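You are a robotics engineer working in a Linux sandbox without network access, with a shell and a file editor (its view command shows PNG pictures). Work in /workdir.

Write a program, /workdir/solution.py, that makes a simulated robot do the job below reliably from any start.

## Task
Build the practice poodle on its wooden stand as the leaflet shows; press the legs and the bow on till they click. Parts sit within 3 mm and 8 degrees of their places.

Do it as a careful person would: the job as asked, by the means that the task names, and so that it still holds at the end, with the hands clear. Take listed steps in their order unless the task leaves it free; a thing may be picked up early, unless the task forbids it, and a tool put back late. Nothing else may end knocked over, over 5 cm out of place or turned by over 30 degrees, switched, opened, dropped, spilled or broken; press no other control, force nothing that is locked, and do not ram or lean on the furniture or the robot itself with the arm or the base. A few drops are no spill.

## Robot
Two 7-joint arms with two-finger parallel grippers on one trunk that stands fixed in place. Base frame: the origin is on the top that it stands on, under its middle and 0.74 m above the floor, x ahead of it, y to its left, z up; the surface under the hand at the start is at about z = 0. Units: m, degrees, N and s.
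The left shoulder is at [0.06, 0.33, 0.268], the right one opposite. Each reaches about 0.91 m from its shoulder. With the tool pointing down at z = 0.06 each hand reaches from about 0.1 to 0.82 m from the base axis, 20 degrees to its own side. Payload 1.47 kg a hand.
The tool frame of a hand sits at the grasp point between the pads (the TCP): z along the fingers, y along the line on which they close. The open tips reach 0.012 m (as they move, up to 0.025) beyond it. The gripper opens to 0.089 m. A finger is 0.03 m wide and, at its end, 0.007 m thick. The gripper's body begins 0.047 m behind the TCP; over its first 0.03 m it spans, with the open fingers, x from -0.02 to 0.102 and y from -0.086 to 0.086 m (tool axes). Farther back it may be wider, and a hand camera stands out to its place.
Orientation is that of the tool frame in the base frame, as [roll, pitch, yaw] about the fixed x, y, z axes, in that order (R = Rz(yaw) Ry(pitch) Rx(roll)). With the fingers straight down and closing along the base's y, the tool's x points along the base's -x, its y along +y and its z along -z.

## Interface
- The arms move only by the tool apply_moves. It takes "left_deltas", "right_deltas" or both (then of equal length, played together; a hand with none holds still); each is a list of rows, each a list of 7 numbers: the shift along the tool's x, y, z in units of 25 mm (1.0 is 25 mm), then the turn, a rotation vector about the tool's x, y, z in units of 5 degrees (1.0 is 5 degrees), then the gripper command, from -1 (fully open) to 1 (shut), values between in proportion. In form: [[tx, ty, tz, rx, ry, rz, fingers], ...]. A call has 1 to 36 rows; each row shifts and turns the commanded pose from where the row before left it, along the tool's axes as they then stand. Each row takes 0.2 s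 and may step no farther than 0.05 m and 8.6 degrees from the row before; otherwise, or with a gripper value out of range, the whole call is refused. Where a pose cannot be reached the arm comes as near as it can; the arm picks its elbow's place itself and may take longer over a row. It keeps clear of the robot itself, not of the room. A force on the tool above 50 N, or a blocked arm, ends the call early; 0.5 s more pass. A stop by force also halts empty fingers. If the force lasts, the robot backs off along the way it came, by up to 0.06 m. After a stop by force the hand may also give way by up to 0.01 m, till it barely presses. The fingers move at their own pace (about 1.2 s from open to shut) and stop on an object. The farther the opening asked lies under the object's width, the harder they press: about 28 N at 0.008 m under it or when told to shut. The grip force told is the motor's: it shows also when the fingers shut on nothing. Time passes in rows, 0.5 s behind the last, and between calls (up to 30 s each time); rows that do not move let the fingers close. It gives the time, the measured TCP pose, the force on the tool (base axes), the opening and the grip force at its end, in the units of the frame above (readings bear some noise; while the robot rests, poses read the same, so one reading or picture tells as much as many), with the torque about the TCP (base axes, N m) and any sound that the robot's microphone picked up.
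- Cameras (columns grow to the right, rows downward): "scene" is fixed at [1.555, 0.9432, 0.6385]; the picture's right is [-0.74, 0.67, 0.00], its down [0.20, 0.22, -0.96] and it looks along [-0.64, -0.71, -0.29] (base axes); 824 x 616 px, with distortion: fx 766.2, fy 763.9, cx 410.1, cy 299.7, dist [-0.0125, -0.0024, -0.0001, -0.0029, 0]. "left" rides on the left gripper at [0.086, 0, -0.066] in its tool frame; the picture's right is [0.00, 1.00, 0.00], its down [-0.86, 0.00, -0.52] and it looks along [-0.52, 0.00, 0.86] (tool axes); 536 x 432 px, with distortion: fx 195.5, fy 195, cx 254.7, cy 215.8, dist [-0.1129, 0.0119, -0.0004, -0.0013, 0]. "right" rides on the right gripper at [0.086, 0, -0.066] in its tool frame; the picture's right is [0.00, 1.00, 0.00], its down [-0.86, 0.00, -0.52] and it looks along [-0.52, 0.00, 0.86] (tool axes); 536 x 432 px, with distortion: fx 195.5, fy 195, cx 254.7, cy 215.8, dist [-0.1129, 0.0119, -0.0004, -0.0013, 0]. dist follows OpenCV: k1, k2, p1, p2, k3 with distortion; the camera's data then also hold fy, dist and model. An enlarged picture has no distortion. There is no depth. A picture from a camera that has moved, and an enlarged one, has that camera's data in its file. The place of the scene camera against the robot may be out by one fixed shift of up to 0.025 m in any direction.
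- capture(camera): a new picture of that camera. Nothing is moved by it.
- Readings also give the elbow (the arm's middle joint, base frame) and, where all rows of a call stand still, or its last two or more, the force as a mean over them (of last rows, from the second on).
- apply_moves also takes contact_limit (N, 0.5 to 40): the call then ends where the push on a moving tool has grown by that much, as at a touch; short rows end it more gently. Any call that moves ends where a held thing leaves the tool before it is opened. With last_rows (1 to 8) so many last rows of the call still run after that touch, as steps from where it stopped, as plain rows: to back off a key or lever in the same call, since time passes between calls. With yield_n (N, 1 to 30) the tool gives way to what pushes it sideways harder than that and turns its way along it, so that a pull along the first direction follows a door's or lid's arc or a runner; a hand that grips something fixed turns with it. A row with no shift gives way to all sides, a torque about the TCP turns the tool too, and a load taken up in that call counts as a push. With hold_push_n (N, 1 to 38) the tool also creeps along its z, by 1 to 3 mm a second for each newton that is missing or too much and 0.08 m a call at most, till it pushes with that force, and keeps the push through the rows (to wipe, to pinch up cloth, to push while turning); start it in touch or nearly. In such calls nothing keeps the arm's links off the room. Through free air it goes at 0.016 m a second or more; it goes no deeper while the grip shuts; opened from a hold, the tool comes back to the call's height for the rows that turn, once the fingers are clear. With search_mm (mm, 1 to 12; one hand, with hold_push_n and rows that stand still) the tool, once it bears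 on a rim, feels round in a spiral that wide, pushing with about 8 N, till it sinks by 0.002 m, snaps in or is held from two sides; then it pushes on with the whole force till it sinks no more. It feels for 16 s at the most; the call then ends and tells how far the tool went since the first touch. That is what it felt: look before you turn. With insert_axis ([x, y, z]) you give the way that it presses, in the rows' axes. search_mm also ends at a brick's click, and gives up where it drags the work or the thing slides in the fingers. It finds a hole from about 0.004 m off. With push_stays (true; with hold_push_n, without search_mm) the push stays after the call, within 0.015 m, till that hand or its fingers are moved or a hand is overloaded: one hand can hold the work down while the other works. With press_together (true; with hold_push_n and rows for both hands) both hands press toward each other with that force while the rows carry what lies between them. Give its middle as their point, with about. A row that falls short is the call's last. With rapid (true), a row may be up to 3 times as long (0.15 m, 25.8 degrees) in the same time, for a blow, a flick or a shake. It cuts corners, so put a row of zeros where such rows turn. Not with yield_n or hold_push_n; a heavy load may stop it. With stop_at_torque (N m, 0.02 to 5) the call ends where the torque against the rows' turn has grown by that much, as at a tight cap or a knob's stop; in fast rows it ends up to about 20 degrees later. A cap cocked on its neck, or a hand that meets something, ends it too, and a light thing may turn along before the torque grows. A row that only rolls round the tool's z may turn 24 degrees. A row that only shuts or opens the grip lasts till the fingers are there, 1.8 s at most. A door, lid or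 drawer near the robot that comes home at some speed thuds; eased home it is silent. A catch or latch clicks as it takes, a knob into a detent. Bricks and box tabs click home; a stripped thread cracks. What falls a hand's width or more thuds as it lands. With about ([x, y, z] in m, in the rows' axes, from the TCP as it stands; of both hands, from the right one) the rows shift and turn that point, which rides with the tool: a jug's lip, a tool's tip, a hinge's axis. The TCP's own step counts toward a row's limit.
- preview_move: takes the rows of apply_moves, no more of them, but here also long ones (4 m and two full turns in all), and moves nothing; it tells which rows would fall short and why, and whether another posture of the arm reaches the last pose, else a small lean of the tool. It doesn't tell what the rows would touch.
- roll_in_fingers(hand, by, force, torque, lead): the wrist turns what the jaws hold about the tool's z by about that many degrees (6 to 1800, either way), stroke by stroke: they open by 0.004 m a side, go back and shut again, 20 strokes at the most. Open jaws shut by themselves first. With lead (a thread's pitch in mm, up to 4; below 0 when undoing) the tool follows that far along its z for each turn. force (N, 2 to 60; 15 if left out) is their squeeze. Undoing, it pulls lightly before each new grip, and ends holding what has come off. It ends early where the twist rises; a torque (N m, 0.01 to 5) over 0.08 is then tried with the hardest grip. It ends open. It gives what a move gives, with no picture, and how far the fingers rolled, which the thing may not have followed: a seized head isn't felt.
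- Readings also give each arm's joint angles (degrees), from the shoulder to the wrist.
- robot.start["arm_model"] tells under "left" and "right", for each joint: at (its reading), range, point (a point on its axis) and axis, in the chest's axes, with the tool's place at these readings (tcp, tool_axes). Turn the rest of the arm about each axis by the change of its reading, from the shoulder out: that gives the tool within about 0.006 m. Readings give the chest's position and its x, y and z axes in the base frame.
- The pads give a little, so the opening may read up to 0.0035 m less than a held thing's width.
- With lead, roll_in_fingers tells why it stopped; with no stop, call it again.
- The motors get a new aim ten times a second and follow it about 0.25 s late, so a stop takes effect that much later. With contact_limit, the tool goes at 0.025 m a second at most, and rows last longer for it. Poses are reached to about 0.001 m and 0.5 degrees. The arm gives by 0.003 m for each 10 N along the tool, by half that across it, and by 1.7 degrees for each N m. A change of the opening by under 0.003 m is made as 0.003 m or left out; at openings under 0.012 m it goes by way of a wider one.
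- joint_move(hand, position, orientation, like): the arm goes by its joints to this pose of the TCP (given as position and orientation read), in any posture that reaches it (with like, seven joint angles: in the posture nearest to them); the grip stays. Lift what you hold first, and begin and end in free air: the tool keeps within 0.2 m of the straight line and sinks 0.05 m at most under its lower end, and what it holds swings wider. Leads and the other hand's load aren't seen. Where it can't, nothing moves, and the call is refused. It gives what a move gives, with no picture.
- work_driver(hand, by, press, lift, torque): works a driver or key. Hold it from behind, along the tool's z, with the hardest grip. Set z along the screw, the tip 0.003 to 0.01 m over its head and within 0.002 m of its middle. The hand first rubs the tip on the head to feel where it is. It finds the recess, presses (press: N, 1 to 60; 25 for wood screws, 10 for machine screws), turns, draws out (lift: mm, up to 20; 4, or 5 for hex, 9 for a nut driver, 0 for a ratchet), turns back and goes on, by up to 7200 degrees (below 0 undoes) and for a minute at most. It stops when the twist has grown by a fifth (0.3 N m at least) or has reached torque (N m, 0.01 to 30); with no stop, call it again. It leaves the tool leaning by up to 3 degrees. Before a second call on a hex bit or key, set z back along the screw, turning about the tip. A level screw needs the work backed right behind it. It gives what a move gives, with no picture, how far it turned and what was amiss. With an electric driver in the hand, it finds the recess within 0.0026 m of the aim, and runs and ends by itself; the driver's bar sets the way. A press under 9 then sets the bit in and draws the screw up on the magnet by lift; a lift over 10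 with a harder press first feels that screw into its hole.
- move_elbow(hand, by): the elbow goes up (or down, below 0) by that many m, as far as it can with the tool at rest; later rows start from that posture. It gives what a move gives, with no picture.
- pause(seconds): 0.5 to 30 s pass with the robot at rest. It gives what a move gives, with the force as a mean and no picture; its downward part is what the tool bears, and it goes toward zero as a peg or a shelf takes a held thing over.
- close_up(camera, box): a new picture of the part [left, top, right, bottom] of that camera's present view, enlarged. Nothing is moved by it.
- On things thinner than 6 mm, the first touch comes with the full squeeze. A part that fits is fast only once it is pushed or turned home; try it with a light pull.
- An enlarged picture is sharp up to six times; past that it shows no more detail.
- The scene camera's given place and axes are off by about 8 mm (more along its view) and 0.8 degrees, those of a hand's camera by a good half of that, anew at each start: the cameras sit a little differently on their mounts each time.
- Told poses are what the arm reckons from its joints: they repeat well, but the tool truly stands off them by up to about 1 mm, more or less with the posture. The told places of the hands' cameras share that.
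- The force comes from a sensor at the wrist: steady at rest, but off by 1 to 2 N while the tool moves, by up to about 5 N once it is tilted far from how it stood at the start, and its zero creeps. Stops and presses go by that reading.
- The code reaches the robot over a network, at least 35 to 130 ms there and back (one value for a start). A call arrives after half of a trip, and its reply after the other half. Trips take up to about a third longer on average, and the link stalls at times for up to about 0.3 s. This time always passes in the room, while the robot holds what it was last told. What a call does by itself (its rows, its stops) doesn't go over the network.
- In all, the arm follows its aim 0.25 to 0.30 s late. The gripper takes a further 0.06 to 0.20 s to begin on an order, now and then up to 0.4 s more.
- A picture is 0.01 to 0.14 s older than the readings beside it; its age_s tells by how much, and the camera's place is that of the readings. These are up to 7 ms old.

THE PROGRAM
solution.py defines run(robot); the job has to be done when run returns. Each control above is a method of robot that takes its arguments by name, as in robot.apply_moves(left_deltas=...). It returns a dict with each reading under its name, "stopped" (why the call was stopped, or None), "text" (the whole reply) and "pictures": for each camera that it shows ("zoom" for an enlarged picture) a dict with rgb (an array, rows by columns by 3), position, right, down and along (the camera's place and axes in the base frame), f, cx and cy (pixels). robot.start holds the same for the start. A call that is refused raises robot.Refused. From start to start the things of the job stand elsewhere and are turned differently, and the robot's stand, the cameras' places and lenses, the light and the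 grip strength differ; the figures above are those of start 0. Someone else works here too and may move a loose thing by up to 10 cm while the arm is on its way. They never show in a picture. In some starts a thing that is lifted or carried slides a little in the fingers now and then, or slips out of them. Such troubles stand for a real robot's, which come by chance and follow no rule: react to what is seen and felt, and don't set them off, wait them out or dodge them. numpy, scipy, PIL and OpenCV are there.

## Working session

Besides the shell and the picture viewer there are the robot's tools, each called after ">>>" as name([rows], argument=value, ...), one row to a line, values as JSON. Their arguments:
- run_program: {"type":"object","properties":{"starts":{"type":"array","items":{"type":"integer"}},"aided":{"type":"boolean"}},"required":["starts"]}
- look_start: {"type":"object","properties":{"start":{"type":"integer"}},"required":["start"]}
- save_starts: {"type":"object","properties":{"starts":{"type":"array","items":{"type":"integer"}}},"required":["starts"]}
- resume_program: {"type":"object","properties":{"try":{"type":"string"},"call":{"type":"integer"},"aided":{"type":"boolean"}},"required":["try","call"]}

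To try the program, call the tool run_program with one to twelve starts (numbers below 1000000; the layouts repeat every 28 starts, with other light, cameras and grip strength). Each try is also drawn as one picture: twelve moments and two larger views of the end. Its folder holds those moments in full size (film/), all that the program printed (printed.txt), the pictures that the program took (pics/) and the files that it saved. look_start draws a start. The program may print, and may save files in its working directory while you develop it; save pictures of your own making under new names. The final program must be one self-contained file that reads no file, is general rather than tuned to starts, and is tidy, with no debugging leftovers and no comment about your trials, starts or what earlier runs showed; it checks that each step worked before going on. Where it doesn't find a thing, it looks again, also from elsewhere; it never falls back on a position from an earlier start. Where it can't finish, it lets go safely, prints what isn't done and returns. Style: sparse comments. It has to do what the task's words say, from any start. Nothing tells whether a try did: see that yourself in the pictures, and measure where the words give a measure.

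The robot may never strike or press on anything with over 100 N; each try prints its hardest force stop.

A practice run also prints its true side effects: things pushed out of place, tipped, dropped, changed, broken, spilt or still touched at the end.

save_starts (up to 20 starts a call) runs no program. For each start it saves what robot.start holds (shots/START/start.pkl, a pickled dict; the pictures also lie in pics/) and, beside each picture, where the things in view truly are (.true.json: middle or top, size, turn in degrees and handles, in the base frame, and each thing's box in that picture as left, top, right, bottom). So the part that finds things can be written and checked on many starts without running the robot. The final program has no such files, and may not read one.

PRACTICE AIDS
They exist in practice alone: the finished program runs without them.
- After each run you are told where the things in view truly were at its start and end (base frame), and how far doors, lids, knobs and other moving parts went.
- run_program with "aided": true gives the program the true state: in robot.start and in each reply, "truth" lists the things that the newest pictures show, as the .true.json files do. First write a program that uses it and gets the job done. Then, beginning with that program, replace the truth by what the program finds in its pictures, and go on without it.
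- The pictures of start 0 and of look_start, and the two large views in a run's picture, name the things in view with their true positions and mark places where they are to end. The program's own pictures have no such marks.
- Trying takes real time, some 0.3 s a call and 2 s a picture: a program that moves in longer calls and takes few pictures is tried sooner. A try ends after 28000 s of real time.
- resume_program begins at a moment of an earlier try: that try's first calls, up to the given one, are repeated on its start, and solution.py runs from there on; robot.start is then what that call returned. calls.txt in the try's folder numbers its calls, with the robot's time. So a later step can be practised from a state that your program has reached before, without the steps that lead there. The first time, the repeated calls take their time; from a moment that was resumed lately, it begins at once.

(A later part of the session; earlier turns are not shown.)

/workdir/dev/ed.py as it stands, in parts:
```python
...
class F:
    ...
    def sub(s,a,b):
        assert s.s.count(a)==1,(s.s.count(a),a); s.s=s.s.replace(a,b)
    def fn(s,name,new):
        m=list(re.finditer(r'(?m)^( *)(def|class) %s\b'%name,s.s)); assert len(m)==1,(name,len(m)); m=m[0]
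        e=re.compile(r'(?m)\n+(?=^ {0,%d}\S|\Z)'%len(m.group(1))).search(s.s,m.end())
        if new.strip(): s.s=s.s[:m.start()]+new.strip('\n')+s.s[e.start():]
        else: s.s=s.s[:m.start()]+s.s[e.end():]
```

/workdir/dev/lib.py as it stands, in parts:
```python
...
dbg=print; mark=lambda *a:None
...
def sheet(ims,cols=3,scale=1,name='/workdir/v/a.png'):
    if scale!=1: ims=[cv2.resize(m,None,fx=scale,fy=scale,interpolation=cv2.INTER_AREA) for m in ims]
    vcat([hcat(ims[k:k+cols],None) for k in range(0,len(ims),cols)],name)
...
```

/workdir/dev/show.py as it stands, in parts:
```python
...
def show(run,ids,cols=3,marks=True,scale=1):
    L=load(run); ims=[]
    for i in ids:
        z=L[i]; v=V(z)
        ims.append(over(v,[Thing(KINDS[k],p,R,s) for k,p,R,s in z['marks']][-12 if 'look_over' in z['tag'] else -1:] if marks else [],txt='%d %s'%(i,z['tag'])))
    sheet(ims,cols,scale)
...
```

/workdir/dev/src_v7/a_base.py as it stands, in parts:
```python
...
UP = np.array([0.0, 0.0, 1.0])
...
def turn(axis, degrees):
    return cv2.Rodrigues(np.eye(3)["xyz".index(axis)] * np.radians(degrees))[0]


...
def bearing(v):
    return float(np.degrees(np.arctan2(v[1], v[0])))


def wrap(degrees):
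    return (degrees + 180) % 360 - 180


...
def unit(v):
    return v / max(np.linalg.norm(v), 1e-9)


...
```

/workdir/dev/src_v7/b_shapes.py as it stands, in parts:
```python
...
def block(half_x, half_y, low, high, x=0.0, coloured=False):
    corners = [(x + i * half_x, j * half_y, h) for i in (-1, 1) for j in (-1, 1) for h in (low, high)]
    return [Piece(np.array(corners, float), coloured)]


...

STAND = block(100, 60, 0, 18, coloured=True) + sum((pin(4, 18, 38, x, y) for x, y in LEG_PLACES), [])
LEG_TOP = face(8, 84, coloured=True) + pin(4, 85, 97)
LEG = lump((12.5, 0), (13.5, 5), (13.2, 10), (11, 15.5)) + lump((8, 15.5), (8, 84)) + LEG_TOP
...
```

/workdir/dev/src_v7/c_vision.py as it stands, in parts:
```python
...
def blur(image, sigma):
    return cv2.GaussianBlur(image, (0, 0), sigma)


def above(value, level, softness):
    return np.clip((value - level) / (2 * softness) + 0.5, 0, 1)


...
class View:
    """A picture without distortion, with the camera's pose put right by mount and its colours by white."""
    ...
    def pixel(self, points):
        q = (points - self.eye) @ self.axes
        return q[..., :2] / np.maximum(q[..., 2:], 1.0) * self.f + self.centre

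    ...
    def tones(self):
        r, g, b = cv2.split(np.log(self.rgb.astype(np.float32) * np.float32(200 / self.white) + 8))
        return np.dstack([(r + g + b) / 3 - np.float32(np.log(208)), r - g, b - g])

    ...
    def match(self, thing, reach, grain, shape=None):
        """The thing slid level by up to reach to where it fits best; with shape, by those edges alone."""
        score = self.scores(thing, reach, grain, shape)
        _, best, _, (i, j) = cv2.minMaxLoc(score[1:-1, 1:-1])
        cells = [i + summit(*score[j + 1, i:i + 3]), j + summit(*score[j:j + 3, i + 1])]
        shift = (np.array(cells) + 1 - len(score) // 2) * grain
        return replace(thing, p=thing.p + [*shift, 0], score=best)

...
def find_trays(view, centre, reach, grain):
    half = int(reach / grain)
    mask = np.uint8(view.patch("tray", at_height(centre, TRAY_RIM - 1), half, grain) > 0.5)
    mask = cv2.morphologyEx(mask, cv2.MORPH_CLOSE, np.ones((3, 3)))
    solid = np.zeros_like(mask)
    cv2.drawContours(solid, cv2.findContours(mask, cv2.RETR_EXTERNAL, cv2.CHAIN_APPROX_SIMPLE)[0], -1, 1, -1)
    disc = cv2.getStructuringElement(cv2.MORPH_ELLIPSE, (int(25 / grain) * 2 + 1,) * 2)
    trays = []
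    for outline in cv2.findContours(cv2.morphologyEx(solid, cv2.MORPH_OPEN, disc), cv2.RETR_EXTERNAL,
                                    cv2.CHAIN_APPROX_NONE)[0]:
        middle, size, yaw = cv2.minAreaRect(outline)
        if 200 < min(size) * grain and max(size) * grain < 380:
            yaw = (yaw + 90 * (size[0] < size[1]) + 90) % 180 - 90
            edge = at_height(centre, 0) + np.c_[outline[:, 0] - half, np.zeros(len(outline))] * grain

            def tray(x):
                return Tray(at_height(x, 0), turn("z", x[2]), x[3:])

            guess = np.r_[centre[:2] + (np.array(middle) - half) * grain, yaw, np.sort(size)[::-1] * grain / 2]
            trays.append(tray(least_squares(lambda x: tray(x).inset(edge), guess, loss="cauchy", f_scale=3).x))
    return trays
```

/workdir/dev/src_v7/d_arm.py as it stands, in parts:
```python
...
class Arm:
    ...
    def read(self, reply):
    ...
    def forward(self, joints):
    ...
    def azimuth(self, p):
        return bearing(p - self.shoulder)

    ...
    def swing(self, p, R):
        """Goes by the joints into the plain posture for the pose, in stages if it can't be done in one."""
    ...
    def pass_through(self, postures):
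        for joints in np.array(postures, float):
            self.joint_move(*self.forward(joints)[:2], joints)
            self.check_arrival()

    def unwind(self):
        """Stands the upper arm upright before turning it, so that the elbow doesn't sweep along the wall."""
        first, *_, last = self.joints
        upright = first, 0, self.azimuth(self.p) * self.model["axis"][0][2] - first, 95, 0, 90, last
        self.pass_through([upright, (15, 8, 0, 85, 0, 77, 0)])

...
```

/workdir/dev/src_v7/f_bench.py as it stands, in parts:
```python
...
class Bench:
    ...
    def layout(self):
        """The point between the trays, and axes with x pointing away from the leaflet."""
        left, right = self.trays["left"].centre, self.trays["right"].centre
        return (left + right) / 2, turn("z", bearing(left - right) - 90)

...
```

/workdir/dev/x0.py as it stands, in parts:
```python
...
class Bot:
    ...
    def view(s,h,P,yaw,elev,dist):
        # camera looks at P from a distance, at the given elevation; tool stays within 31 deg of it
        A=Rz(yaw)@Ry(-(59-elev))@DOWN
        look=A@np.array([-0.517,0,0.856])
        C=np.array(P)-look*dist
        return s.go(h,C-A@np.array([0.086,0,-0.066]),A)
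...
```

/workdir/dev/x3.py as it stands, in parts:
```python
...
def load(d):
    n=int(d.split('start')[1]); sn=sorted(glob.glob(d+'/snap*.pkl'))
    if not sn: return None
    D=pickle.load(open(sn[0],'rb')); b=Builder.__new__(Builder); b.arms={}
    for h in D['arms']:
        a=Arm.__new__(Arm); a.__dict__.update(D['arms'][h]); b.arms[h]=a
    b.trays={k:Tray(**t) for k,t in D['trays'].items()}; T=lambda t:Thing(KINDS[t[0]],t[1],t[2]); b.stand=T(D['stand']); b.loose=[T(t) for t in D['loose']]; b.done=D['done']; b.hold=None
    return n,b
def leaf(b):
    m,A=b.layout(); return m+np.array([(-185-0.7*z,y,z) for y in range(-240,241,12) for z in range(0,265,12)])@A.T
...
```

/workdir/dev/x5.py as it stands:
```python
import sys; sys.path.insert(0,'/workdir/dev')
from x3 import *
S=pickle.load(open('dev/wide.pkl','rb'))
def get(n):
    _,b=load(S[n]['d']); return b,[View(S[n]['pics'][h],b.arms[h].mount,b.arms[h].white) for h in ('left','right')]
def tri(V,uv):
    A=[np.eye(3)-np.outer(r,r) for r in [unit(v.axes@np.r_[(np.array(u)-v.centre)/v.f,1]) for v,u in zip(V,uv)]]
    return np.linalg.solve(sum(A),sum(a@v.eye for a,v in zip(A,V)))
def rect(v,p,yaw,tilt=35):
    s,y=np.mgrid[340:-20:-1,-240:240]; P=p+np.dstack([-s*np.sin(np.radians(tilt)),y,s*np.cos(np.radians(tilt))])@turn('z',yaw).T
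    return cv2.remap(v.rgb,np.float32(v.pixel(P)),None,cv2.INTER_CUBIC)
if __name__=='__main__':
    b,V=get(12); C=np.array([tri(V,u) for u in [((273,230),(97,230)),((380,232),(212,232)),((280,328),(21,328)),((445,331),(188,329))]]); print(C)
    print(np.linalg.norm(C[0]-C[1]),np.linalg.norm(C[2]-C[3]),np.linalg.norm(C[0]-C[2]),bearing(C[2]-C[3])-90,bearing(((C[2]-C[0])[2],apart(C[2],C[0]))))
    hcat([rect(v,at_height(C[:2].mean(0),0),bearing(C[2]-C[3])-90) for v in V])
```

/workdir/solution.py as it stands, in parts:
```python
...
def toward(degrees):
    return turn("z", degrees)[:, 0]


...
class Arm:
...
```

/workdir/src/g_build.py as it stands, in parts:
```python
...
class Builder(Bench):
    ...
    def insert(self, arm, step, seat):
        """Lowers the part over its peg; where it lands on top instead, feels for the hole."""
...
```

View /workdir/v/a.png

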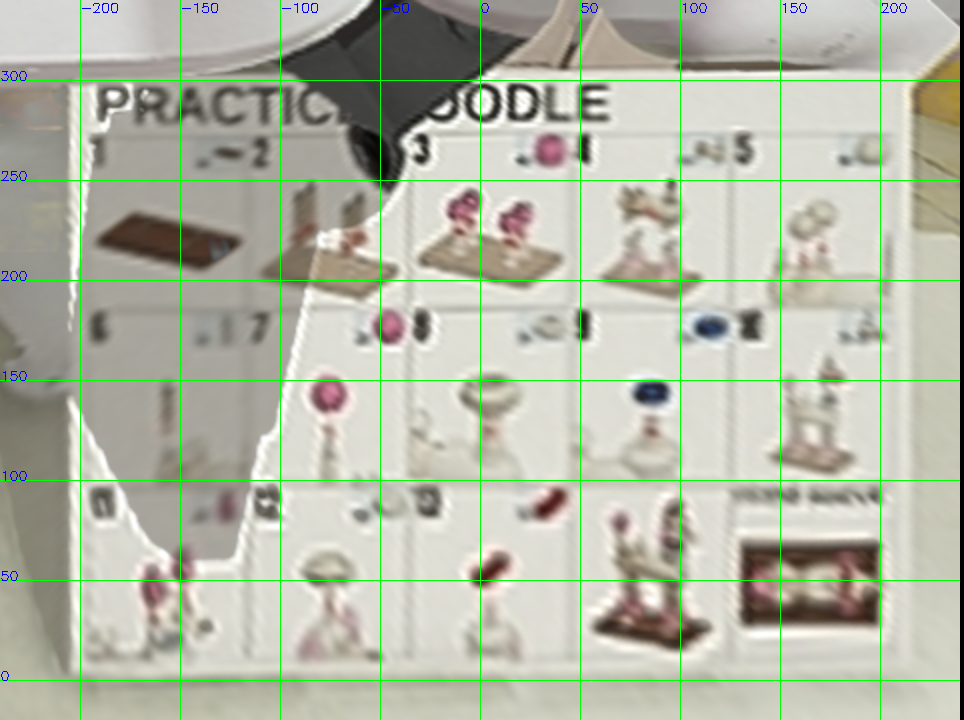

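```bash
cd /workdir && cat dev/ed.py && ls src && python - <<'E'
import sys; sys.path.insert(0,'dev')
from ed import *
with F('b') as f:
    f.sub('''
STAND = block(''','''LEAFLET_SLOPE = np.array([[0, 1, 0], turn("y", -30) @ UP])
LEAFLET = list(product(range(-210, 211, 10), range(3, 304, 10))) @ LEAFLET_SLOPE
RED_PRINTS = [(-175, 222), (-145, 218), (-13, 235), (13, 230), (30, 265), (-51, 177), (-81, 143), (-169, 48),
              (-132, 87), (0, 55), (30, 88), (80, 28), (137, 45), (180, 45)] @ LEAFLET_SLOPE

STAND = block(''')
s=open('src/'+[x for x in __import__('os').listdir('src') if x.startswith('c_')][0]).read(); print(repr(s[-200:]))
with F('c') as f:
    f.sub('''    return trays
''','''    return trays


def find_leaflet(views, centre, facing):
    """Points on the leaflet near the centre, found by its reddish prints; None if it doesn't show."""
    steps = np.arange(-160, 161, 4)
    places = centre + np.array(list(product(steps, steps, [0])))
    reds = [np.clip(blur(view.tones[..., 1], 1.0) - blur(view.tones[..., 1], 8.0), 0, 0.15) / 0.15 for view in views]
    fits = []
    for R in (turn("z", facing + yaw) for yaw in range(-16, 17)):
        prints = places[:, None] + RED_PRINTS @ R.T
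        seen = [cv2.remap(red, np.float32(view.pixel(prints)), None, cv2.INTER_LINEAR) for view, red in zip(views, reds)]
        score = np.mean(seen, axis=(0, 2))
        fits.append((score.max(), places[score.argmax()] + LEAFLET @ R.T))
    score, points = max(fits, key=lambda fit: fit[0])
    dbg("leaflet", score, points.mean(0))
    return points if score > 0.3 else None
''')
E
cat > dev/x6.py <<'E'
import sys; sys.path.insert(0,'/workdir/dev')
from x5 import *
import lib
ims=[];LF={}
for n in sorted(S,key=lambda n:n%28):
    b,V=get(n); m,A=b.layout(); t=time.time(); sc=[]; lib.dbg=lambda *a:sc.append(a[1])
    P=find_leaflet(V,m-200*A[:,0],bearing(A[:,0]))
    if P is None: print(n,'none',sc); continue
    C=P[[0,30,-1,-31]]; LF[n%28]=P
    print(n%28,n,'%.2f'%sc[0],((C[[0,3]].mean(0)-m)@A)[:2].round(),round(wrap(bearing(C[3]-C[0])-90-bearing(A[:,0]))),C[1,:2].round(),C[2,:2].round(),'%.1fs'%(time.time()-t))
    im=V[1].rgb.copy(); cv2.polylines(im,[np.int32(V[1].pixel(C)+.5)],True,(0,255,0),1); ims.append(im[170:350,:320])
pickle.dump(LF,open('dev/leaf.pkl','wb'))
sheet(ims[::3],3)
E
python dev/x6.py
```

```text
import re
class F:
    def __init__(s,n):
        import glob; s.f=glob.glob(f'/workdir/src/{n}_*.py')[0] if len(n)==1 else n; s.s=open(s.f).read()
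    def __enter__(s): return s
    def __exit__(s,*a):
        if a[0] is None: compile(s.s,s.f,'exec'); open(s.f,'w').write(s.s)
    def sub(s,a,b):
        assert s.s.count(a)==1,(s.s.count(a),a); s.s=s.s.replace(a,b)
    def fn(s,name,new):
        m=list(re.finditer(r'(?m)^( *)(def|class) %s\b'%name,s.s)); assert len(m)==1,(name,len(m)); m=m[0]
        e=re.compile(r'(?m)\n+(?=^ {0,%d}\S|\Z)'%len(m.group(1))).search(s.s,m.end())
        if new.strip(): s.s=s.s[:m.start()]+new.strip('\n')+s.s[e.start():]
        else: s.s=s.s[:m.start()]+s.s[e.end():]
a_base.py
b_shapes.py
c_vision.py
d_arm.py
e_plan.py
f_bench.py
g_build.py
z_run.py
'array(middle) - half) * grain, yaw, np.sort(size)[::-1] * grain / 2]\n            trays.append(tray(least_squares(lambda x: tray(x).inset(edge), guess, loss="cauchy", f_scale=3).x))\n    return trays\n\n\n'
0 5068 0.76 [-195.    9.] 2 [ 167. -132.] [203. 286.] 0.3s
0 5040 0.80 [-195.   13.] 3 [ 171. -132.] [198. 287.] 0.2s
1 5013 0.90 [-213.   32.] -4 [ 180. -163.] [206. 256.] 0.2s
4 4 0.65 [-218.   12.] -2 [ 109. -168.] [125. 251.] 0.2s
5 5 0.69 [-213.   23.] -3 [106. -83.] [184. 329.] 0.2s
5 5073 0.76 [-213.   23.] -2 [109. -87.] [179. 327.] 0.2s
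6 6 0.85 [-231.  -38.] -7 [ 304. -422.] [ 64. -77.] 0.3s
6 5074 0.92 [-233.  -41.] -7 [ 302. -427.] [ 63. -82.] 0.2s
6 5018 0.91 [-228.  -41.] -8 [ 303. -422.] [ 69. -73.] 0.2s
6 5046 0.87 [-228.  -41.] -9 [ 300. -422.] [ 71. -70.] 0.2s
6 5102 0.97 [-228.  -41.] -9 [ 299. -422.] [ 71. -69.] 0.3s
7 7 0.77 [-206.  -16.] -2 [ 136. -161.] [127. 259.] 0.2s
7 5019 0.74 [-206.  -12.] -2 [ 137. -158.] [126. 261.] 0.2s
8 8 0.79 [-209.   -8.] -3 [ 129. -166.] [167. 252.] 0.2s
9 9 0.72 [-216.   64.] -4 [ 132. -142.] [178. 275.] 0.2s
10 10 0.67 [-208.  -21.] 1 [ 123. -138.] [154. 281.] 0.2s
10 5022 0.77 [-208.  -17.] 1 [ 123. -134.] [153. 285.] 0.2s
10 5050 0.71 [-208.  -21.] 0 [ 118. -136.] [156. 283.] 0.2s
11 11 0.76 [-209.   -1.] 1 [  96. -153.] [138. 265.] 0.2s
11 5023 0.70 [-209.   -5.] 1 [  97. -160.] [137. 258.] 0.2s
12 12 0.75 [-217.   30.] 3 [ 143. -154.] [166. 265.] 0.2s
13 13 0.81 [-208.  -23.] -5 [ 143. -227.] [131. 193.] 0.2s
14 14 0.75 [-205.    4.] -3 [ 124. -154.] [118. 266.] 0.2s
14 5026 0.72 [-205.    0.] -4 [ 121. -158.] [120. 262.] 0.2s
14 5054 0.68 [-205.    0.] -3 [ 125. -157.] [120. 263.] 0.2s
15 15 0.74 [-204.   60.] -3 [ 128. -156.] [137. 264.] 0.2s
15 5055 0.74 [-203.   60.] -3 [ 127. -158.] [134. 262.] 0.2s
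16 16 0.74 [-193.    4.] 0 [ 148. -145.] [144. 275.] 0.2s
16 5028 0.79 [-193.    4.] -1 [ 145. -143.] [146. 277.] 0.2s
17 17 0.86 [-206.   12.] 1 [ 164. -191.] [188. 229.] 0.2s
17 5001 0.90 [-206.   12.] 1 [ 164. -190.] [188. 230.] 0.2s
18 18 0.77 [-200.   84.] 3 [ 153. -150.] [166. 270.] 0.2s
18 5002 0.81 [-200.   84.] 2 [ 150. -150.] [167. 269.] 0.2s
18 5030 0.75 [-200.   84.] 3 [ 154. -152.] [166. 268.] 0.2s
19 19 0.74 [-213.   43.] 0 [ 141. -137.] [174. 281.] 0.3s
19 5003 0.74 [-209.   44.] 1 [ 148. -141.] [174. 278.] 0.3s
20 20 0.79 [-214. -108.] -3 [ 165. -256.] [170. 164.] 0.2s
20 5060 0.79 [-214. -108.] -3 [ 165. -257.] [171. 163.] 0.2s
21 5005 0.84 [-203.  -79.] -1 [ 391. -504.] [ 116. -185.] 0.2s
21 5033 0.88 [-205.  -77.] 0 [ 390. -502.] [ 111. -188.] 0.3s
21 5061 0.92 [-203.  -79.] -1 [ 390. -502.] [ 116. -184.] 0.2s
22 22 0.74 [-203.  -24.] -2 [ 102. -159.] [164. 257.] 0.3s
22 5034 0.73 [-203.  -24.] -2 [ 101. -159.] [163. 256.] 0.2s
23 23 0.77 [-207.   24.] 0 [162. -92.] [190. 327.] 0.3s
23 5007 0.77 [-207.   24.] 0 [162. -94.] [189. 325.] 0.3s
24 24 0.88 [-228.   29.] -2 [ 171. -202.] [165. 218.] 0.4s
24 5036 0.82 [-228.   29.] -1 [ 175. -208.] [160. 212.] 0.4s
24 5064 0.88 [-228.   30.] -2 [ 172. -205.] [164. 215.] 0.3s
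25 25 0.75 [-198.    0.] 0 [ 150. -149.] [192. 269.] 0.2s
25 5009 0.79 [-202.    4.] -1 [ 144. -147.] [189. 271.] 0.2s
26 26 0.81 [-212.   27.] 0 [146. -93.] [185. 326.] 0.2s
26 5010 0.81 [-212.   27.] 1 [149. -96.] [180. 322.] 0.3s
27 5011 0.73 [-206.    8.] 3 [ 158. -157.] [176. 262.] 0.2s
```

View /workdir/v/a.png

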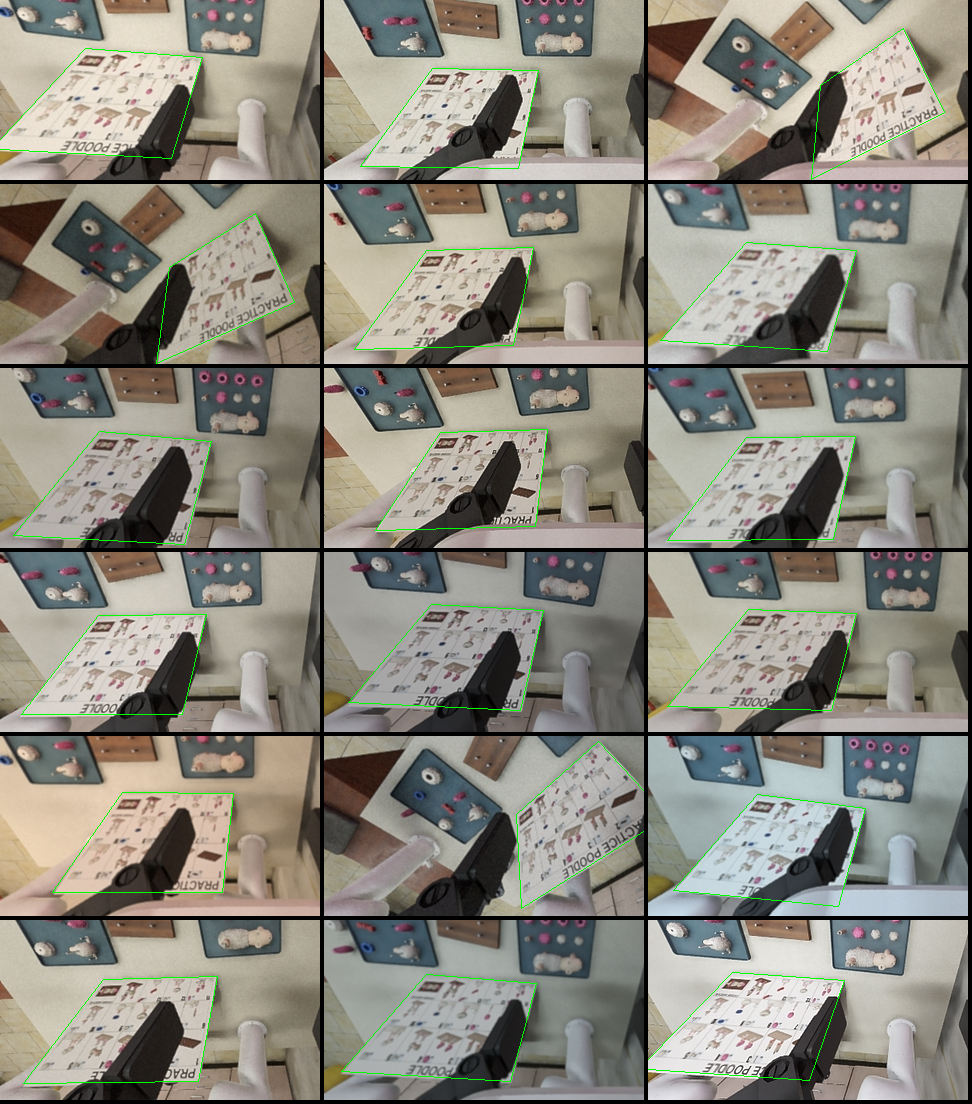

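```bash
cd /workdir && python - <<'E'
import sys; sys.path.insert(0,'dev')
from ed import *
with F('c') as f:
    f.fn('find_leaflet','''
def find_leaflet(views, centre, facing):
    """Points on the leaflet near the centre, found by its reddish prints; None if it doesn't show."""
    def fit(middle, yaw, step):
        places = middle + step * np.array(list(product(range(-40, 41), range(-40, 41), [0])))
        prints = places[:, None] + RED_PRINTS @ turn("z", yaw).T
        score = np.mean([cv2.remap(red, np.float32(view.pixel(prints)), None, cv2.INTER_LINEAR)
                         for view, red in zip(views, reds)], axis=(0, 2))
        return score.max(), yaw, places[score.argmax()]

    reds = [blur(above(view.tones[..., 1] - blur(view.tones[..., 1], 8.0), 0.15, 0.15), 1.0) for view in views]
    _, facing, centre = max(fit(centre, facing + by, 4) for by in range(-16, 17))
    best, facing, centre = max(fit(centre, facing + by / 4, 1) for by in range(-6, 7))
    dbg("leaflet", best, centre, facing)
    return centre + LEAFLET @ turn("z", facing).T if best > 0.3 else None
''')
E
python dev/x6.py | cut -c1-70 | awk '{printf "%s | ", $0; if (NR%2==0) print ""}'
cat > dev/x7.py <<'E'
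import sys; sys.path.insert(0,'/workdir/dev')
from x3 import *
LF=pickle.load(open('dev/leaf.pkl','rb'))
def loc(a,q,P):
    _,_,ax,pts=a.forward(q); al=unit(pts[2]-pts[0]); la=ax[1]*np.sign(a.forward(np.zeros(7))[2][1][1]); return (P-a.shoulder)@np.c_[al,np.cross(la,al),la]
out=[]
for d in sorted(glob.glob('runs/0[234]*')):
    if not os.path.exists(d+'/log.txt'): continue
    try: n,b=load(d)
    except Exception as e: continue
    if n%28 not in LF: continue
    P=LF[n%28]; P=P[P[:,2]>200]
    for l in open(d+'/log.txt'):
        m=re.match(r'\[(\d+) \d+\]\s+([lr]) (apply|joint).*\[((?:-?\d+, ){6}-?\d+)\]',l)
        if m:
            a=b.arms['left' if m[2]=='l' else 'right']; q=np.array(eval(m[4]),float); Q=loc(a,q,P); Q=Q[(Q[:,1]<100)&(abs(Q[:,2])<130)]
            out.append(np.c_[Q,np.tile([n,int(m[1]),q[0],q[1],m[2]=='l'],(len(Q),1))])
    if n%28==12: B=loc(b.arms['left'],np.array([4.2,58,.3,54.6,1.9,107,3.1]),P)
out=np.vstack(out); print('blocked',B[np.argsort(B[:,1])[:4]].round())
np.set_printoptions(precision=0)
print('min below by along (rows) and lat (cols -130..130)')
for al in range(0,200,20):
    print(al,np.array([out[(out[:,0]//20==al//20)&(abs(out[:,2]-la)<10),1].min(initial=100) for la in range(-120,121,20)]))
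seen=set()
for r in out[np.argsort(out[:,1])]:
    if r[3] not in seen and -110<r[2]<50 and r[1]<72: seen.add(r[3]); print(r,r[3]%28)
E
python dev/x7.py
```

```text
0 5068 0.50 [-195.   10.] 3 [ 169. -133.] [200. 286.] 0.5s | 0 5040 0.57 [-194.   11.] 2 [ 169. -132.] [202. 287.] 0.6s | 
1 5013 0.65 [-213.   31.] -4 [ 179. -163.] [207. 256.] 0.5s | 4 4 0.42 [-218.   12.] -2 [ 110. -170.] [123. 250.] 0.5s | 
5 5 0.48 [-214.   25.] -2 [110. -86.] [176. 328.] 0.5s | 5 5073 0.58 [-213.   24.] -2 [110. -87.] [178. 328.] 0.5s | 
6 6 0.65 [-231.  -38.] -8 [ 301. -422.] [ 65. -74.] 0.5s | 6 5074 0.72 [-231.  -42.] -7 [ 303. -426.] [ 66. -79.] 0.5s | 
6 5018 0.67 [-228.  -40.] -8 [ 303. -422.] [ 68. -74.] 0.5s | 6 5046 0.65 [-230.  -39.] -8 [ 303. -423.] [ 66. -76.] 0.5s | 
6 5102 0.72 [-229.  -38.] -8 [ 301. -421.] [ 66. -73.] 0.5s | 7 7 0.57 [-207.  -17.] -2 [ 135. -162.] [126. 258.] 0.5s | 
7 5019 0.54 [-208.  -15.] -3 [ 131. -159.] [128. 261.] 0.5s | 8 8 0.55 [-208.   -8.] -2 [ 131. -167.] [166. 251.] 0.5s | 
9 9 0.52 [-215.   63.] -4 [ 135. -145.] [177. 273.] 0.5s | 10 10 0.43 [-210.  -21.] 1 [ 121. -137.] [153. 282.] 0.5s | 
10 5022 0.55 [-209.  -19.] 0 [ 121. -135.] [154. 284.] 0.5s | 10 5050 0.48 [-210.  -21.] 0 [ 117. -136.] [153. 282.] 0.5s | 
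11 11 0.53 [-209.   -2.] 2 [  98. -156.] [136. 263.] 0.5s | 11 5023 0.45 [-208.   -6.] 0 [  96. -160.] [140. 258.] 0.5s | 
12 12 0.56 [-218.   33.] 4 [ 145. -153.] [162. 266.] 0.5s | 13 13 0.56 [-209.  -24.] -5 [ 141. -228.] [131. 192.] 0.5s | 
14 14 0.51 [-205.    1.] -3 [ 124. -157.] [118. 263.] 0.5s | 14 5026 0.52 [-205.    1.] -4 [ 122. -157.] [119. 263.] 0.5s | 
14 5054 0.46 [-205.   -1.] -3 [ 125. -157.] [122. 263.] 0.5s | 15 15 0.48 [-204.   60.] -2 [ 130. -158.] [134. 262.] 0.6s | 
15 5055 0.52 [-202.   60.] -2 [ 131. -160.] [132. 260.] 0.6s | 16 16 0.51 [-194.    5.] 0 [ 146. -143.] [144. 277.] 0.5s | 
16 5028 0.61 [-194.    5.] 0 [ 148. -145.] [142. 275.] 0.5s | 17 17 0.60 [-208.   10.] 2 [ 163. -193.] [184. 226.] 0.5s | 
17 5001 0.62 [-208.   11.] 2 [ 164. -191.] [185. 229.] 0.5s | 18 18 0.56 [-200.   84.] 3 [ 153. -150.] [166. 270.] 0.5s | 
18 5002 0.56 [-199.   82.] 2 [ 151. -152.] [168. 267.] 0.5s | 18 5030 0.53 [-201.   83.] 3 [ 152. -152.] [166. 268.] 0.5s | 
19 19 0.52 [-211.   42.] 0 [ 145. -140.] [174. 279.] 0.5s | 19 5003 0.52 [-210.   42.] 0 [ 145. -140.] [176. 279.] 0.5s | 
20 20 0.58 [-214. -108.] -3 [ 166. -256.] [169. 164.] 0.5s | 20 5060 0.51 [-215. -107.] -2 [ 166. -258.] [168. 162.] 0.5s | 
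21 5005 0.61 [-204.  -79.] 0 [ 393. -504.] [ 115. -190.] 0.5s | 21 5033 0.67 [-205.  -80.] 0 [ 392. -504.] [ 113. -190.] 0.5s | 
21 5061 0.72 [-204.  -81.] 0 [ 393. -504.] [ 115. -189.] 0.5s | 22 22 0.51 [-204.  -22.] -2 [ 102. -158.] [162. 258.] 0.5s | 
22 5034 0.50 [-205.  -22.] -2 [ 100. -159.] [159. 257.] 0.5s | 23 23 0.50 [-205.   23.] 0 [163. -93.] [193. 326.] 0.5s | 
23 5007 0.50 [-207.   24.] 0 [163. -94.] [188. 325.] 0.5s | 24 24 0.62 [-228.   29.] -2 [ 173. -203.] [164. 217.] 0.5s | 
24 5036 0.58 [-228.   28.] -1 [ 175. -209.] [160. 211.] 0.5s | 24 5064 0.63 [-229.   31.] -2 [ 172. -204.] [162. 216.] 0.5s | 
25 25 0.48 [-197.   -2.] 0 [ 150. -151.] [192. 267.] 0.5s | 25 5009 0.56 [-201.    2.] -1 [ 146. -150.] [189. 268.] 0.5s | 
26 26 0.58 [-214.   27.] 1 [148. -95.] [179. 323.] 0.5s | 26 5010 0.59 [-213.   25.] 0 [146. -96.] [182. 322.] 0.5s | 
27 5011 0.51 [-208.    9.] 3 [ 156. -155.] [174. 264.] 0.5s | blocked [[ 87.  61. -56.]
 [ 87.  61. -66.]
 [ 88.  62. -76.]
 [ 88.  62. -86.]]
min below by along (rows) and lat (cols -130..130)
0 [-108.   29.   36.   62.   82.   88.   94.   94.   96.   96.   82.   69. -160.]
20 [  55.   59.   59.   61.   79.   90.   88.   82.   87.   82.   66. -141. -255.]
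40 [  54.   59.   62.   65.   70.   86.   74.   74.   73.   68.   50. -261. -259.]
60 [  52.   54.   56.   80.   88.   93.   76.   65.   70.   56. -228. -250. -244.]
80 [  47.   52.   68.   69.   63.   72.   70.   75.   68.   54. -236. -231. -238.]
100 [  60.   57.   59.   62.   62.   61.   63.   73.   64.   64. -221. -216. -221.]
120 [  79.   79.   83.   66.   69.   71.   67.   72.   67.   62.   59. -205.   66.]
140 [77. 75. 92. 90. 88. 76. 78. 75. 71. 68. 72. 75. 79.]
160 [100. 100. 100. 100.  92.  86.  83.  74.  75.  91.  96.  86.  92.]
180 [100. 100. 100. 100.  95. 100.  90.  81.  96.  97. 100. 100.  94.]
[-554. -332.   48.   34.  461.   77. -115.    1.] 6.0
[  -6.   -2. -104. 2947.  567.  -42.    1.    1.] 7.0
[ -12.   26. -108.    7.  490.  -23.  -13.    1.] 7.0
[ -12.   26. -108. 5019.  481.  -23.  -13.    1.] 7.0
[ -21.   28. -110. 5026.  481.  -15.  -28.    1.] 14.0
[ -21.   29. -110. 5054.  457.  -15.  -27.    1.] 14.0
[   3.   29. -103. 3094.  470.  -20.   16.    1.] 14.0
[   2.   29. -103.   14.  493.  -20.   16.    1.] 14.0
[ -17.   30. -104.    4.  492.  -17.  -20.    1.] 4.0
[   3.   30. -107. 5028.  477.  -32.   17.    1.] 16.0
[  -3.   31. -106. 2888.  471.  -19.    5.    1.] 4.0
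[   4.   32. -107.   16.  480.  -31.   17.    1.] 16.0
[-149.   45.   49.   10.  362.   52.  -48.    1.] 10.0
[  93.   52. -108.    6.  434.   68.   64.    0.] 6.0
[ -10.   53. -102. 5055.  380.  -11.   -5.    1.] 15.0
[   9.   53. -102.   15.  380.  -11.   16.    1.] 15.0
[  10.   53. -102. 3123.  376.  -11.   16.    1.] 15.0
[  73.   54. -106.   22.  166.   -2.   57.    1.] 22.0
[ -93.   56. -110.   39.  430.   -3.  -32.    1.] 11.0
[-114.   57. -110. 5023.  438.   -2.  -32.    1.] 11.0
[  70.   60. -107.   49.  482.   74.   53.    0.] 21.0
[ 106.   60. -105.   23.  137.    0.   63.    1.] 23.0
[112.  61. -20.  20. 651.  43.  64.   0.] 20.0
[   6.   62. -109. 5050.  485.  -16.   11.    1.] 10.0
[  72.   63. -103. 5061.  450.   72.   52.    0.] 21.0
[  71.   63. -103. 5033.  466.   72.   52.    0.] 21.0
[  72.   63. -103. 5005.  442.   72.   52.    0.] 21.0
[112.  63. -26.  13. 467.  63.  63.   0.] 13.0
[   7.   63. -108. 5022.  472.  -15.   11.    1.] 10.0
[ -30.   63. -107.   11.  439.   -4.  -21.    1.] 11.0
[   7.   63. -108.   38.  503.  -15.   11.    1.] 10.0
[119.  64.  47.  25. 326.  45.  64.   1.] 25.0
[100.  64.  49.   5. 284.  56.  60.   1.] 5.0
[ 101.   65. -109.   26.  643.    4.   60.    1.] 26.0
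[  79.   66. -109. 5018.  534.   73.   53.    0.] 6.0
[  79.   66. -109. 5046.  521.   73.   53.    0.] 6.0
[  79.   67. -109. 5102.  524.   73.   53.    0.] 6.0
[  67.   67. -110.   51.  496.  -18.   48.    1.] 23.0
[  39.   68. -101. 5034.  444.  -12.   34.    1.] 22.0
[  39.   68. -101.   50.  443.  -12.   34.    1.] 22.0
[  71.   69. -106. 5007.  485.  -16.   49.    1.] 23.0
[  82.   69. -103. 5074.  565.   74.   53.    0.] 6.0
[ 105.   70. -102. 2800.  416.   -8.   59.    1.] 0.0
[  26.   70. -109.    8.  486.  -19.   25.    1.] 8.0
[  26.   70. -109. 2976.  483.  -19.   25.    1.] 8.0
[ -13.   71. -106. 2917.  482.  -22.   -6.    1.] 5.0
[154.  71.  50.   0. 489.  56.  67.   1.] 0.0
```

```bash
cd /workdir && cat > dev/t_link.py <<'E'
def run(robot):
    b=Builder(robot); a=b.arms['left']; r=b.arms['right']; r.unwind(); r.swing(*r.station); a.swing(*a.station)
    pic=robot.start['pictures']['scene']; v=View(pic,np.zeros(6),a.white); az=a.azimuth(v.eye); u=v.pixel(a.shoulder+20*UP); out=[]
    box=np.r_[u-[110,130],u+[110,130]]; box[[0,2]]-=max(box[2]-823,0)
    for k in (0,22,45,68,90):
        a.pass_through([(k-az,0,0,70,0,70,0)])
        out.append((a.joints,robot.close_up(camera='scene',box=box.tolist())['pictures']['zoom']))
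    _pk.dump(out,open('link.pkl','wb')); print(az,u)
E
python dev/build.py dev/t_link.py; python - <<'E'
import sys; sys.path.insert(0,'/workdir/dev')
from lib import *
for n in range(28):
    v=View(pickle.load(open(f'/workdir/shots/{n}/start.pkl','rb'))['pictures']['scene'],np.zeros(6),np.ones(3)); print(n,v.eye.round(),v.pixel(np.array([60,330,290.])).round(),end=' | ')
E
```

```text
1711 lines
0 [1555.  943.  638.] [766. 251.] | 1 [1123. 1084.  745.] [781. 293.] | 2 [1640.  780.  941.] [782. 293.] | 3 [1341.  921. 1306.] [665. 342.] | 4 [1559.  950.  665.] [794. 252.] | 5 [1594. 1276. 1030.] [717. 317.] | 6 [1520.  858. 1483.] [636. 255.] | 7 [ 935. 1095. 1180.] [629. 365.] | 8 [1093. 1125.  707.] [749. 273.] | 9 [1084.  995. 1032.] [698. 350.] | 10 [1695.  817.  651.] [757. 256.] | 11 [2033.  724. 1480.] [769. 342.] | 12 [1224. 1333.  988.] [725. 343.] | 13 [854. 826. 776.] [725. 313.] | 14 [1265. 1130.  789.] [763. 283.] | 15 [1646.  852.  816.] [779. 283.] | 16 [1558.  995.  751.] [772. 266.] | 17 [1306.  755. 1252.] [691. 359.] | 18 [1522.  409.  964.] [721. 278.] | 19 [1394.  600.  612.] [763. 217.] | 20 [1025.  808.  823.] [677. 288.] | 21 [476. 855. 830.] [745. 441.] | 22 [1762.  504. 1350.] [721. 320.] | 23 [1570.  441.  888.] [677. 252.] | 24 [1234.  960.  914.] [774. 328.] | 25 [1022.  787.  623.] [731. 240.] | 26 [1623. 1232.  884.] [750. 302.] | 27 [1177. 1384. 1012.] [714. 343.] | 
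```

>>> run_program(starts=[19])

```text
start 19: the program ran to its end; ended at 21 s after 14 calls; force stops 0; side effects: none; picture: runs/049_start19/film.png
truly, at the start (base frame, m): poodle stand middle [0.519, -0.005, 0.019], turned 88.0 degrees; ankle pompom middle [0.529, -0.371, 0.018], turned 84.0 degrees; ankle pompom middle [0.535, -0.316, 0.018], turned 84.0 degrees; ankle pompom middle [0.541, -0.261, 0.018], turned 84.0 degrees; ankle pompom middle [0.547, -0.207, 0.018], turned 84.0 degrees; poodle body middle [0.397, -0.291, 0.064], turned 84.0 degrees; hip rosette middle [0.467, -0.364, 0.014], turned 84.0 degrees; hip rosette middle [0.473, -0.304, 0.014], turned 84.0 degrees; poodle tail middle [0.482, -0.2, 0.032], turned 84.0 degrees; tail pompom middle [0.479, -0.25, 0.02], turned 84.0 degrees; neck ruff middle [0.622, 0.215, 0.016], turned 84.0 degrees; poodle collar middle [0.48, 0.39, 0.01], turned -175.0 degrees; poodle head middle [0.435, 0.25, 0.041], turned 84.0 degrees; poodle ear middle [0.512, 0.216, 0.025], turned 84.0 degrees; poodle ear middle [0.558, 0.252, 0.025], turned 130.0 degrees; topknot middle [0.642, 0.436, 0.011], turned -53.0 degrees
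truly, at the end (base frame, m): poodle stand middle [0.519, -0.005, 0.019], turned 88.0 degrees; ankle pompom middle [0.529, -0.371, 0.018], turned 84.0 degrees; ankle pompom middle [0.535, -0.316, 0.018], turned 84.0 degrees; ankle pompom middle [0.541, -0.261, 0.018], turned 84.0 degrees; ankle pompom middle [0.547, -0.207, 0.018], turned 84.0 degrees; poodle body middle [0.397, -0.291, 0.064], turned 84.0 degrees; hip rosette middle [0.467, -0.364, 0.014], turned 84.0 degrees; hip rosette middle [0.473, -0.304, 0.014], turned 84.0 degrees; poodle tail middle [0.482, -0.2, 0.032], turned 84.0 degrees; tail pompom middle [0.479, -0.25, 0.02], turned 84.0 degrees; neck ruff middle [0.622, 0.215, 0.016], turned 84.0 degrees; poodle collar middle [0.48, 0.39, 0.01], turned -175.0 degrees; poodle head middle [0.435, 0.25, 0.041], turned 84.0 degrees; poodle ear middle [0.512, 0.216, 0.025], turned 84.0 degrees; poodle ear middle [0.558, 0.252, 0.025], turned 130.0 degrees; topknot middle [0.642, 0.436, 0.011], turned -53.0 degrees
11.425210095232753 [762.6 217.7]
real 21 cpu 1 calls [14, 20.7] pics 0
```

```bash
cd /workdir && cp dev/final_046.py solution.py && cat > dev/x8.py <<'E'
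import sys; sys.path.insert(0,'/workdir/dev')
from lib import *
class R0: start=pickle.load(open('shots/19/start.pkl','rb'))
a=Arm(R0,'left'); ims=[]; P=pickle.load(open('dev/leaf.pkl','rb'))[19]
for q,z in pickle.load(open(glob.glob('runs/048*/link.pkl')[0],'rb')):
    v=View(z,np.zeros(6),a.white); side=toward(a.azimuth(v.eye)+90)
    h,y=np.mgrid[230:-130:-.5,-130:130:.5]; W=a.shoulder+y[...,None]*side+h[...,None]*UP
    m=cv2.remap(v.rgb,np.float32(v.pixel(W)),None,cv2.INTER_CUBIC)
    for y in range(-120,121,20): m[:,2*(y+130)]=m[:,2*(y+130)]*.6+[0,100,0]; cv2.putText(m,str(y),(2*(y+130)-12,12),0,.36,(255,0,0),1)
    for s in range(-120,221,40): m[2*(230-s)]=m[2*(230-s)]*.6+[0,100,0]; cv2.putText(m,str(s),(0,2*(230-s)),0,.4,(255,0,0),1)
    ims.append(m); print(q)
sheet(ims,3)
E
python dev/x8.py
```

```text
Traceback (most recent call last):
  File "/workdir/dev/x8.py", line 5, in <module>
    for q,z in pickle.load(open(glob.glob('runs/048*/link.pkl')[0],'rb')):
                                ~~~~~~~~~~~~~~~~~~~~~~~~~~~~~~~^^^
IndexError: list index out of range
```

View /workdir/v/a.png

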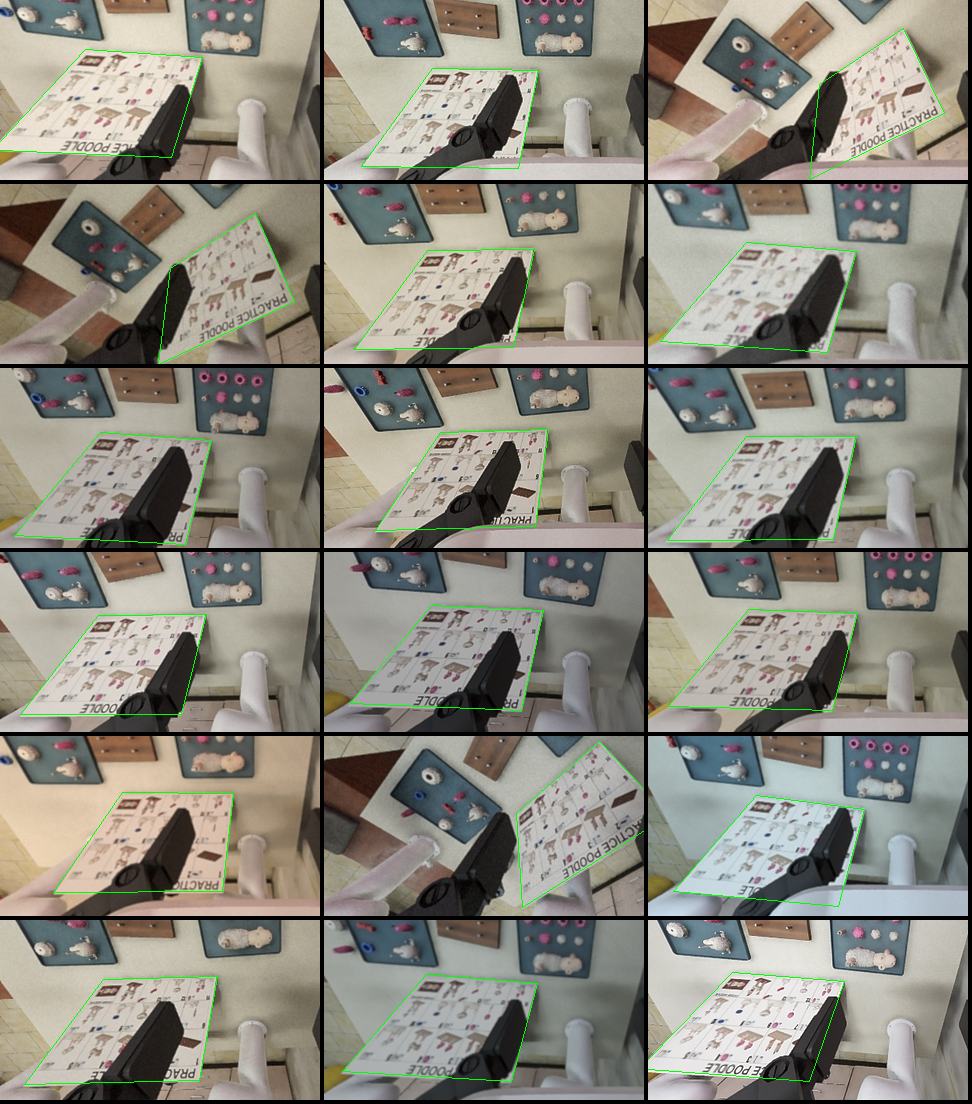

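```bash
cd /workdir && sed -i 's/048/049/' dev/x8.py && python dev/x8.py
```

```text
[-4.9  0.5 -6.8 69.1  0.2 70.8 -0.3]
[ 6.2  0.   4.3 69.9  0.  70.1 -0.2]
[17.7  0.2 15.9 69.6 -0.2 70.3  0. ]
[29.1  0.  27.4 69.8  0.1 70.2 -0.2]
[40.1  0.3 38.6 69.6 -0.4 70.4  0.4]
```

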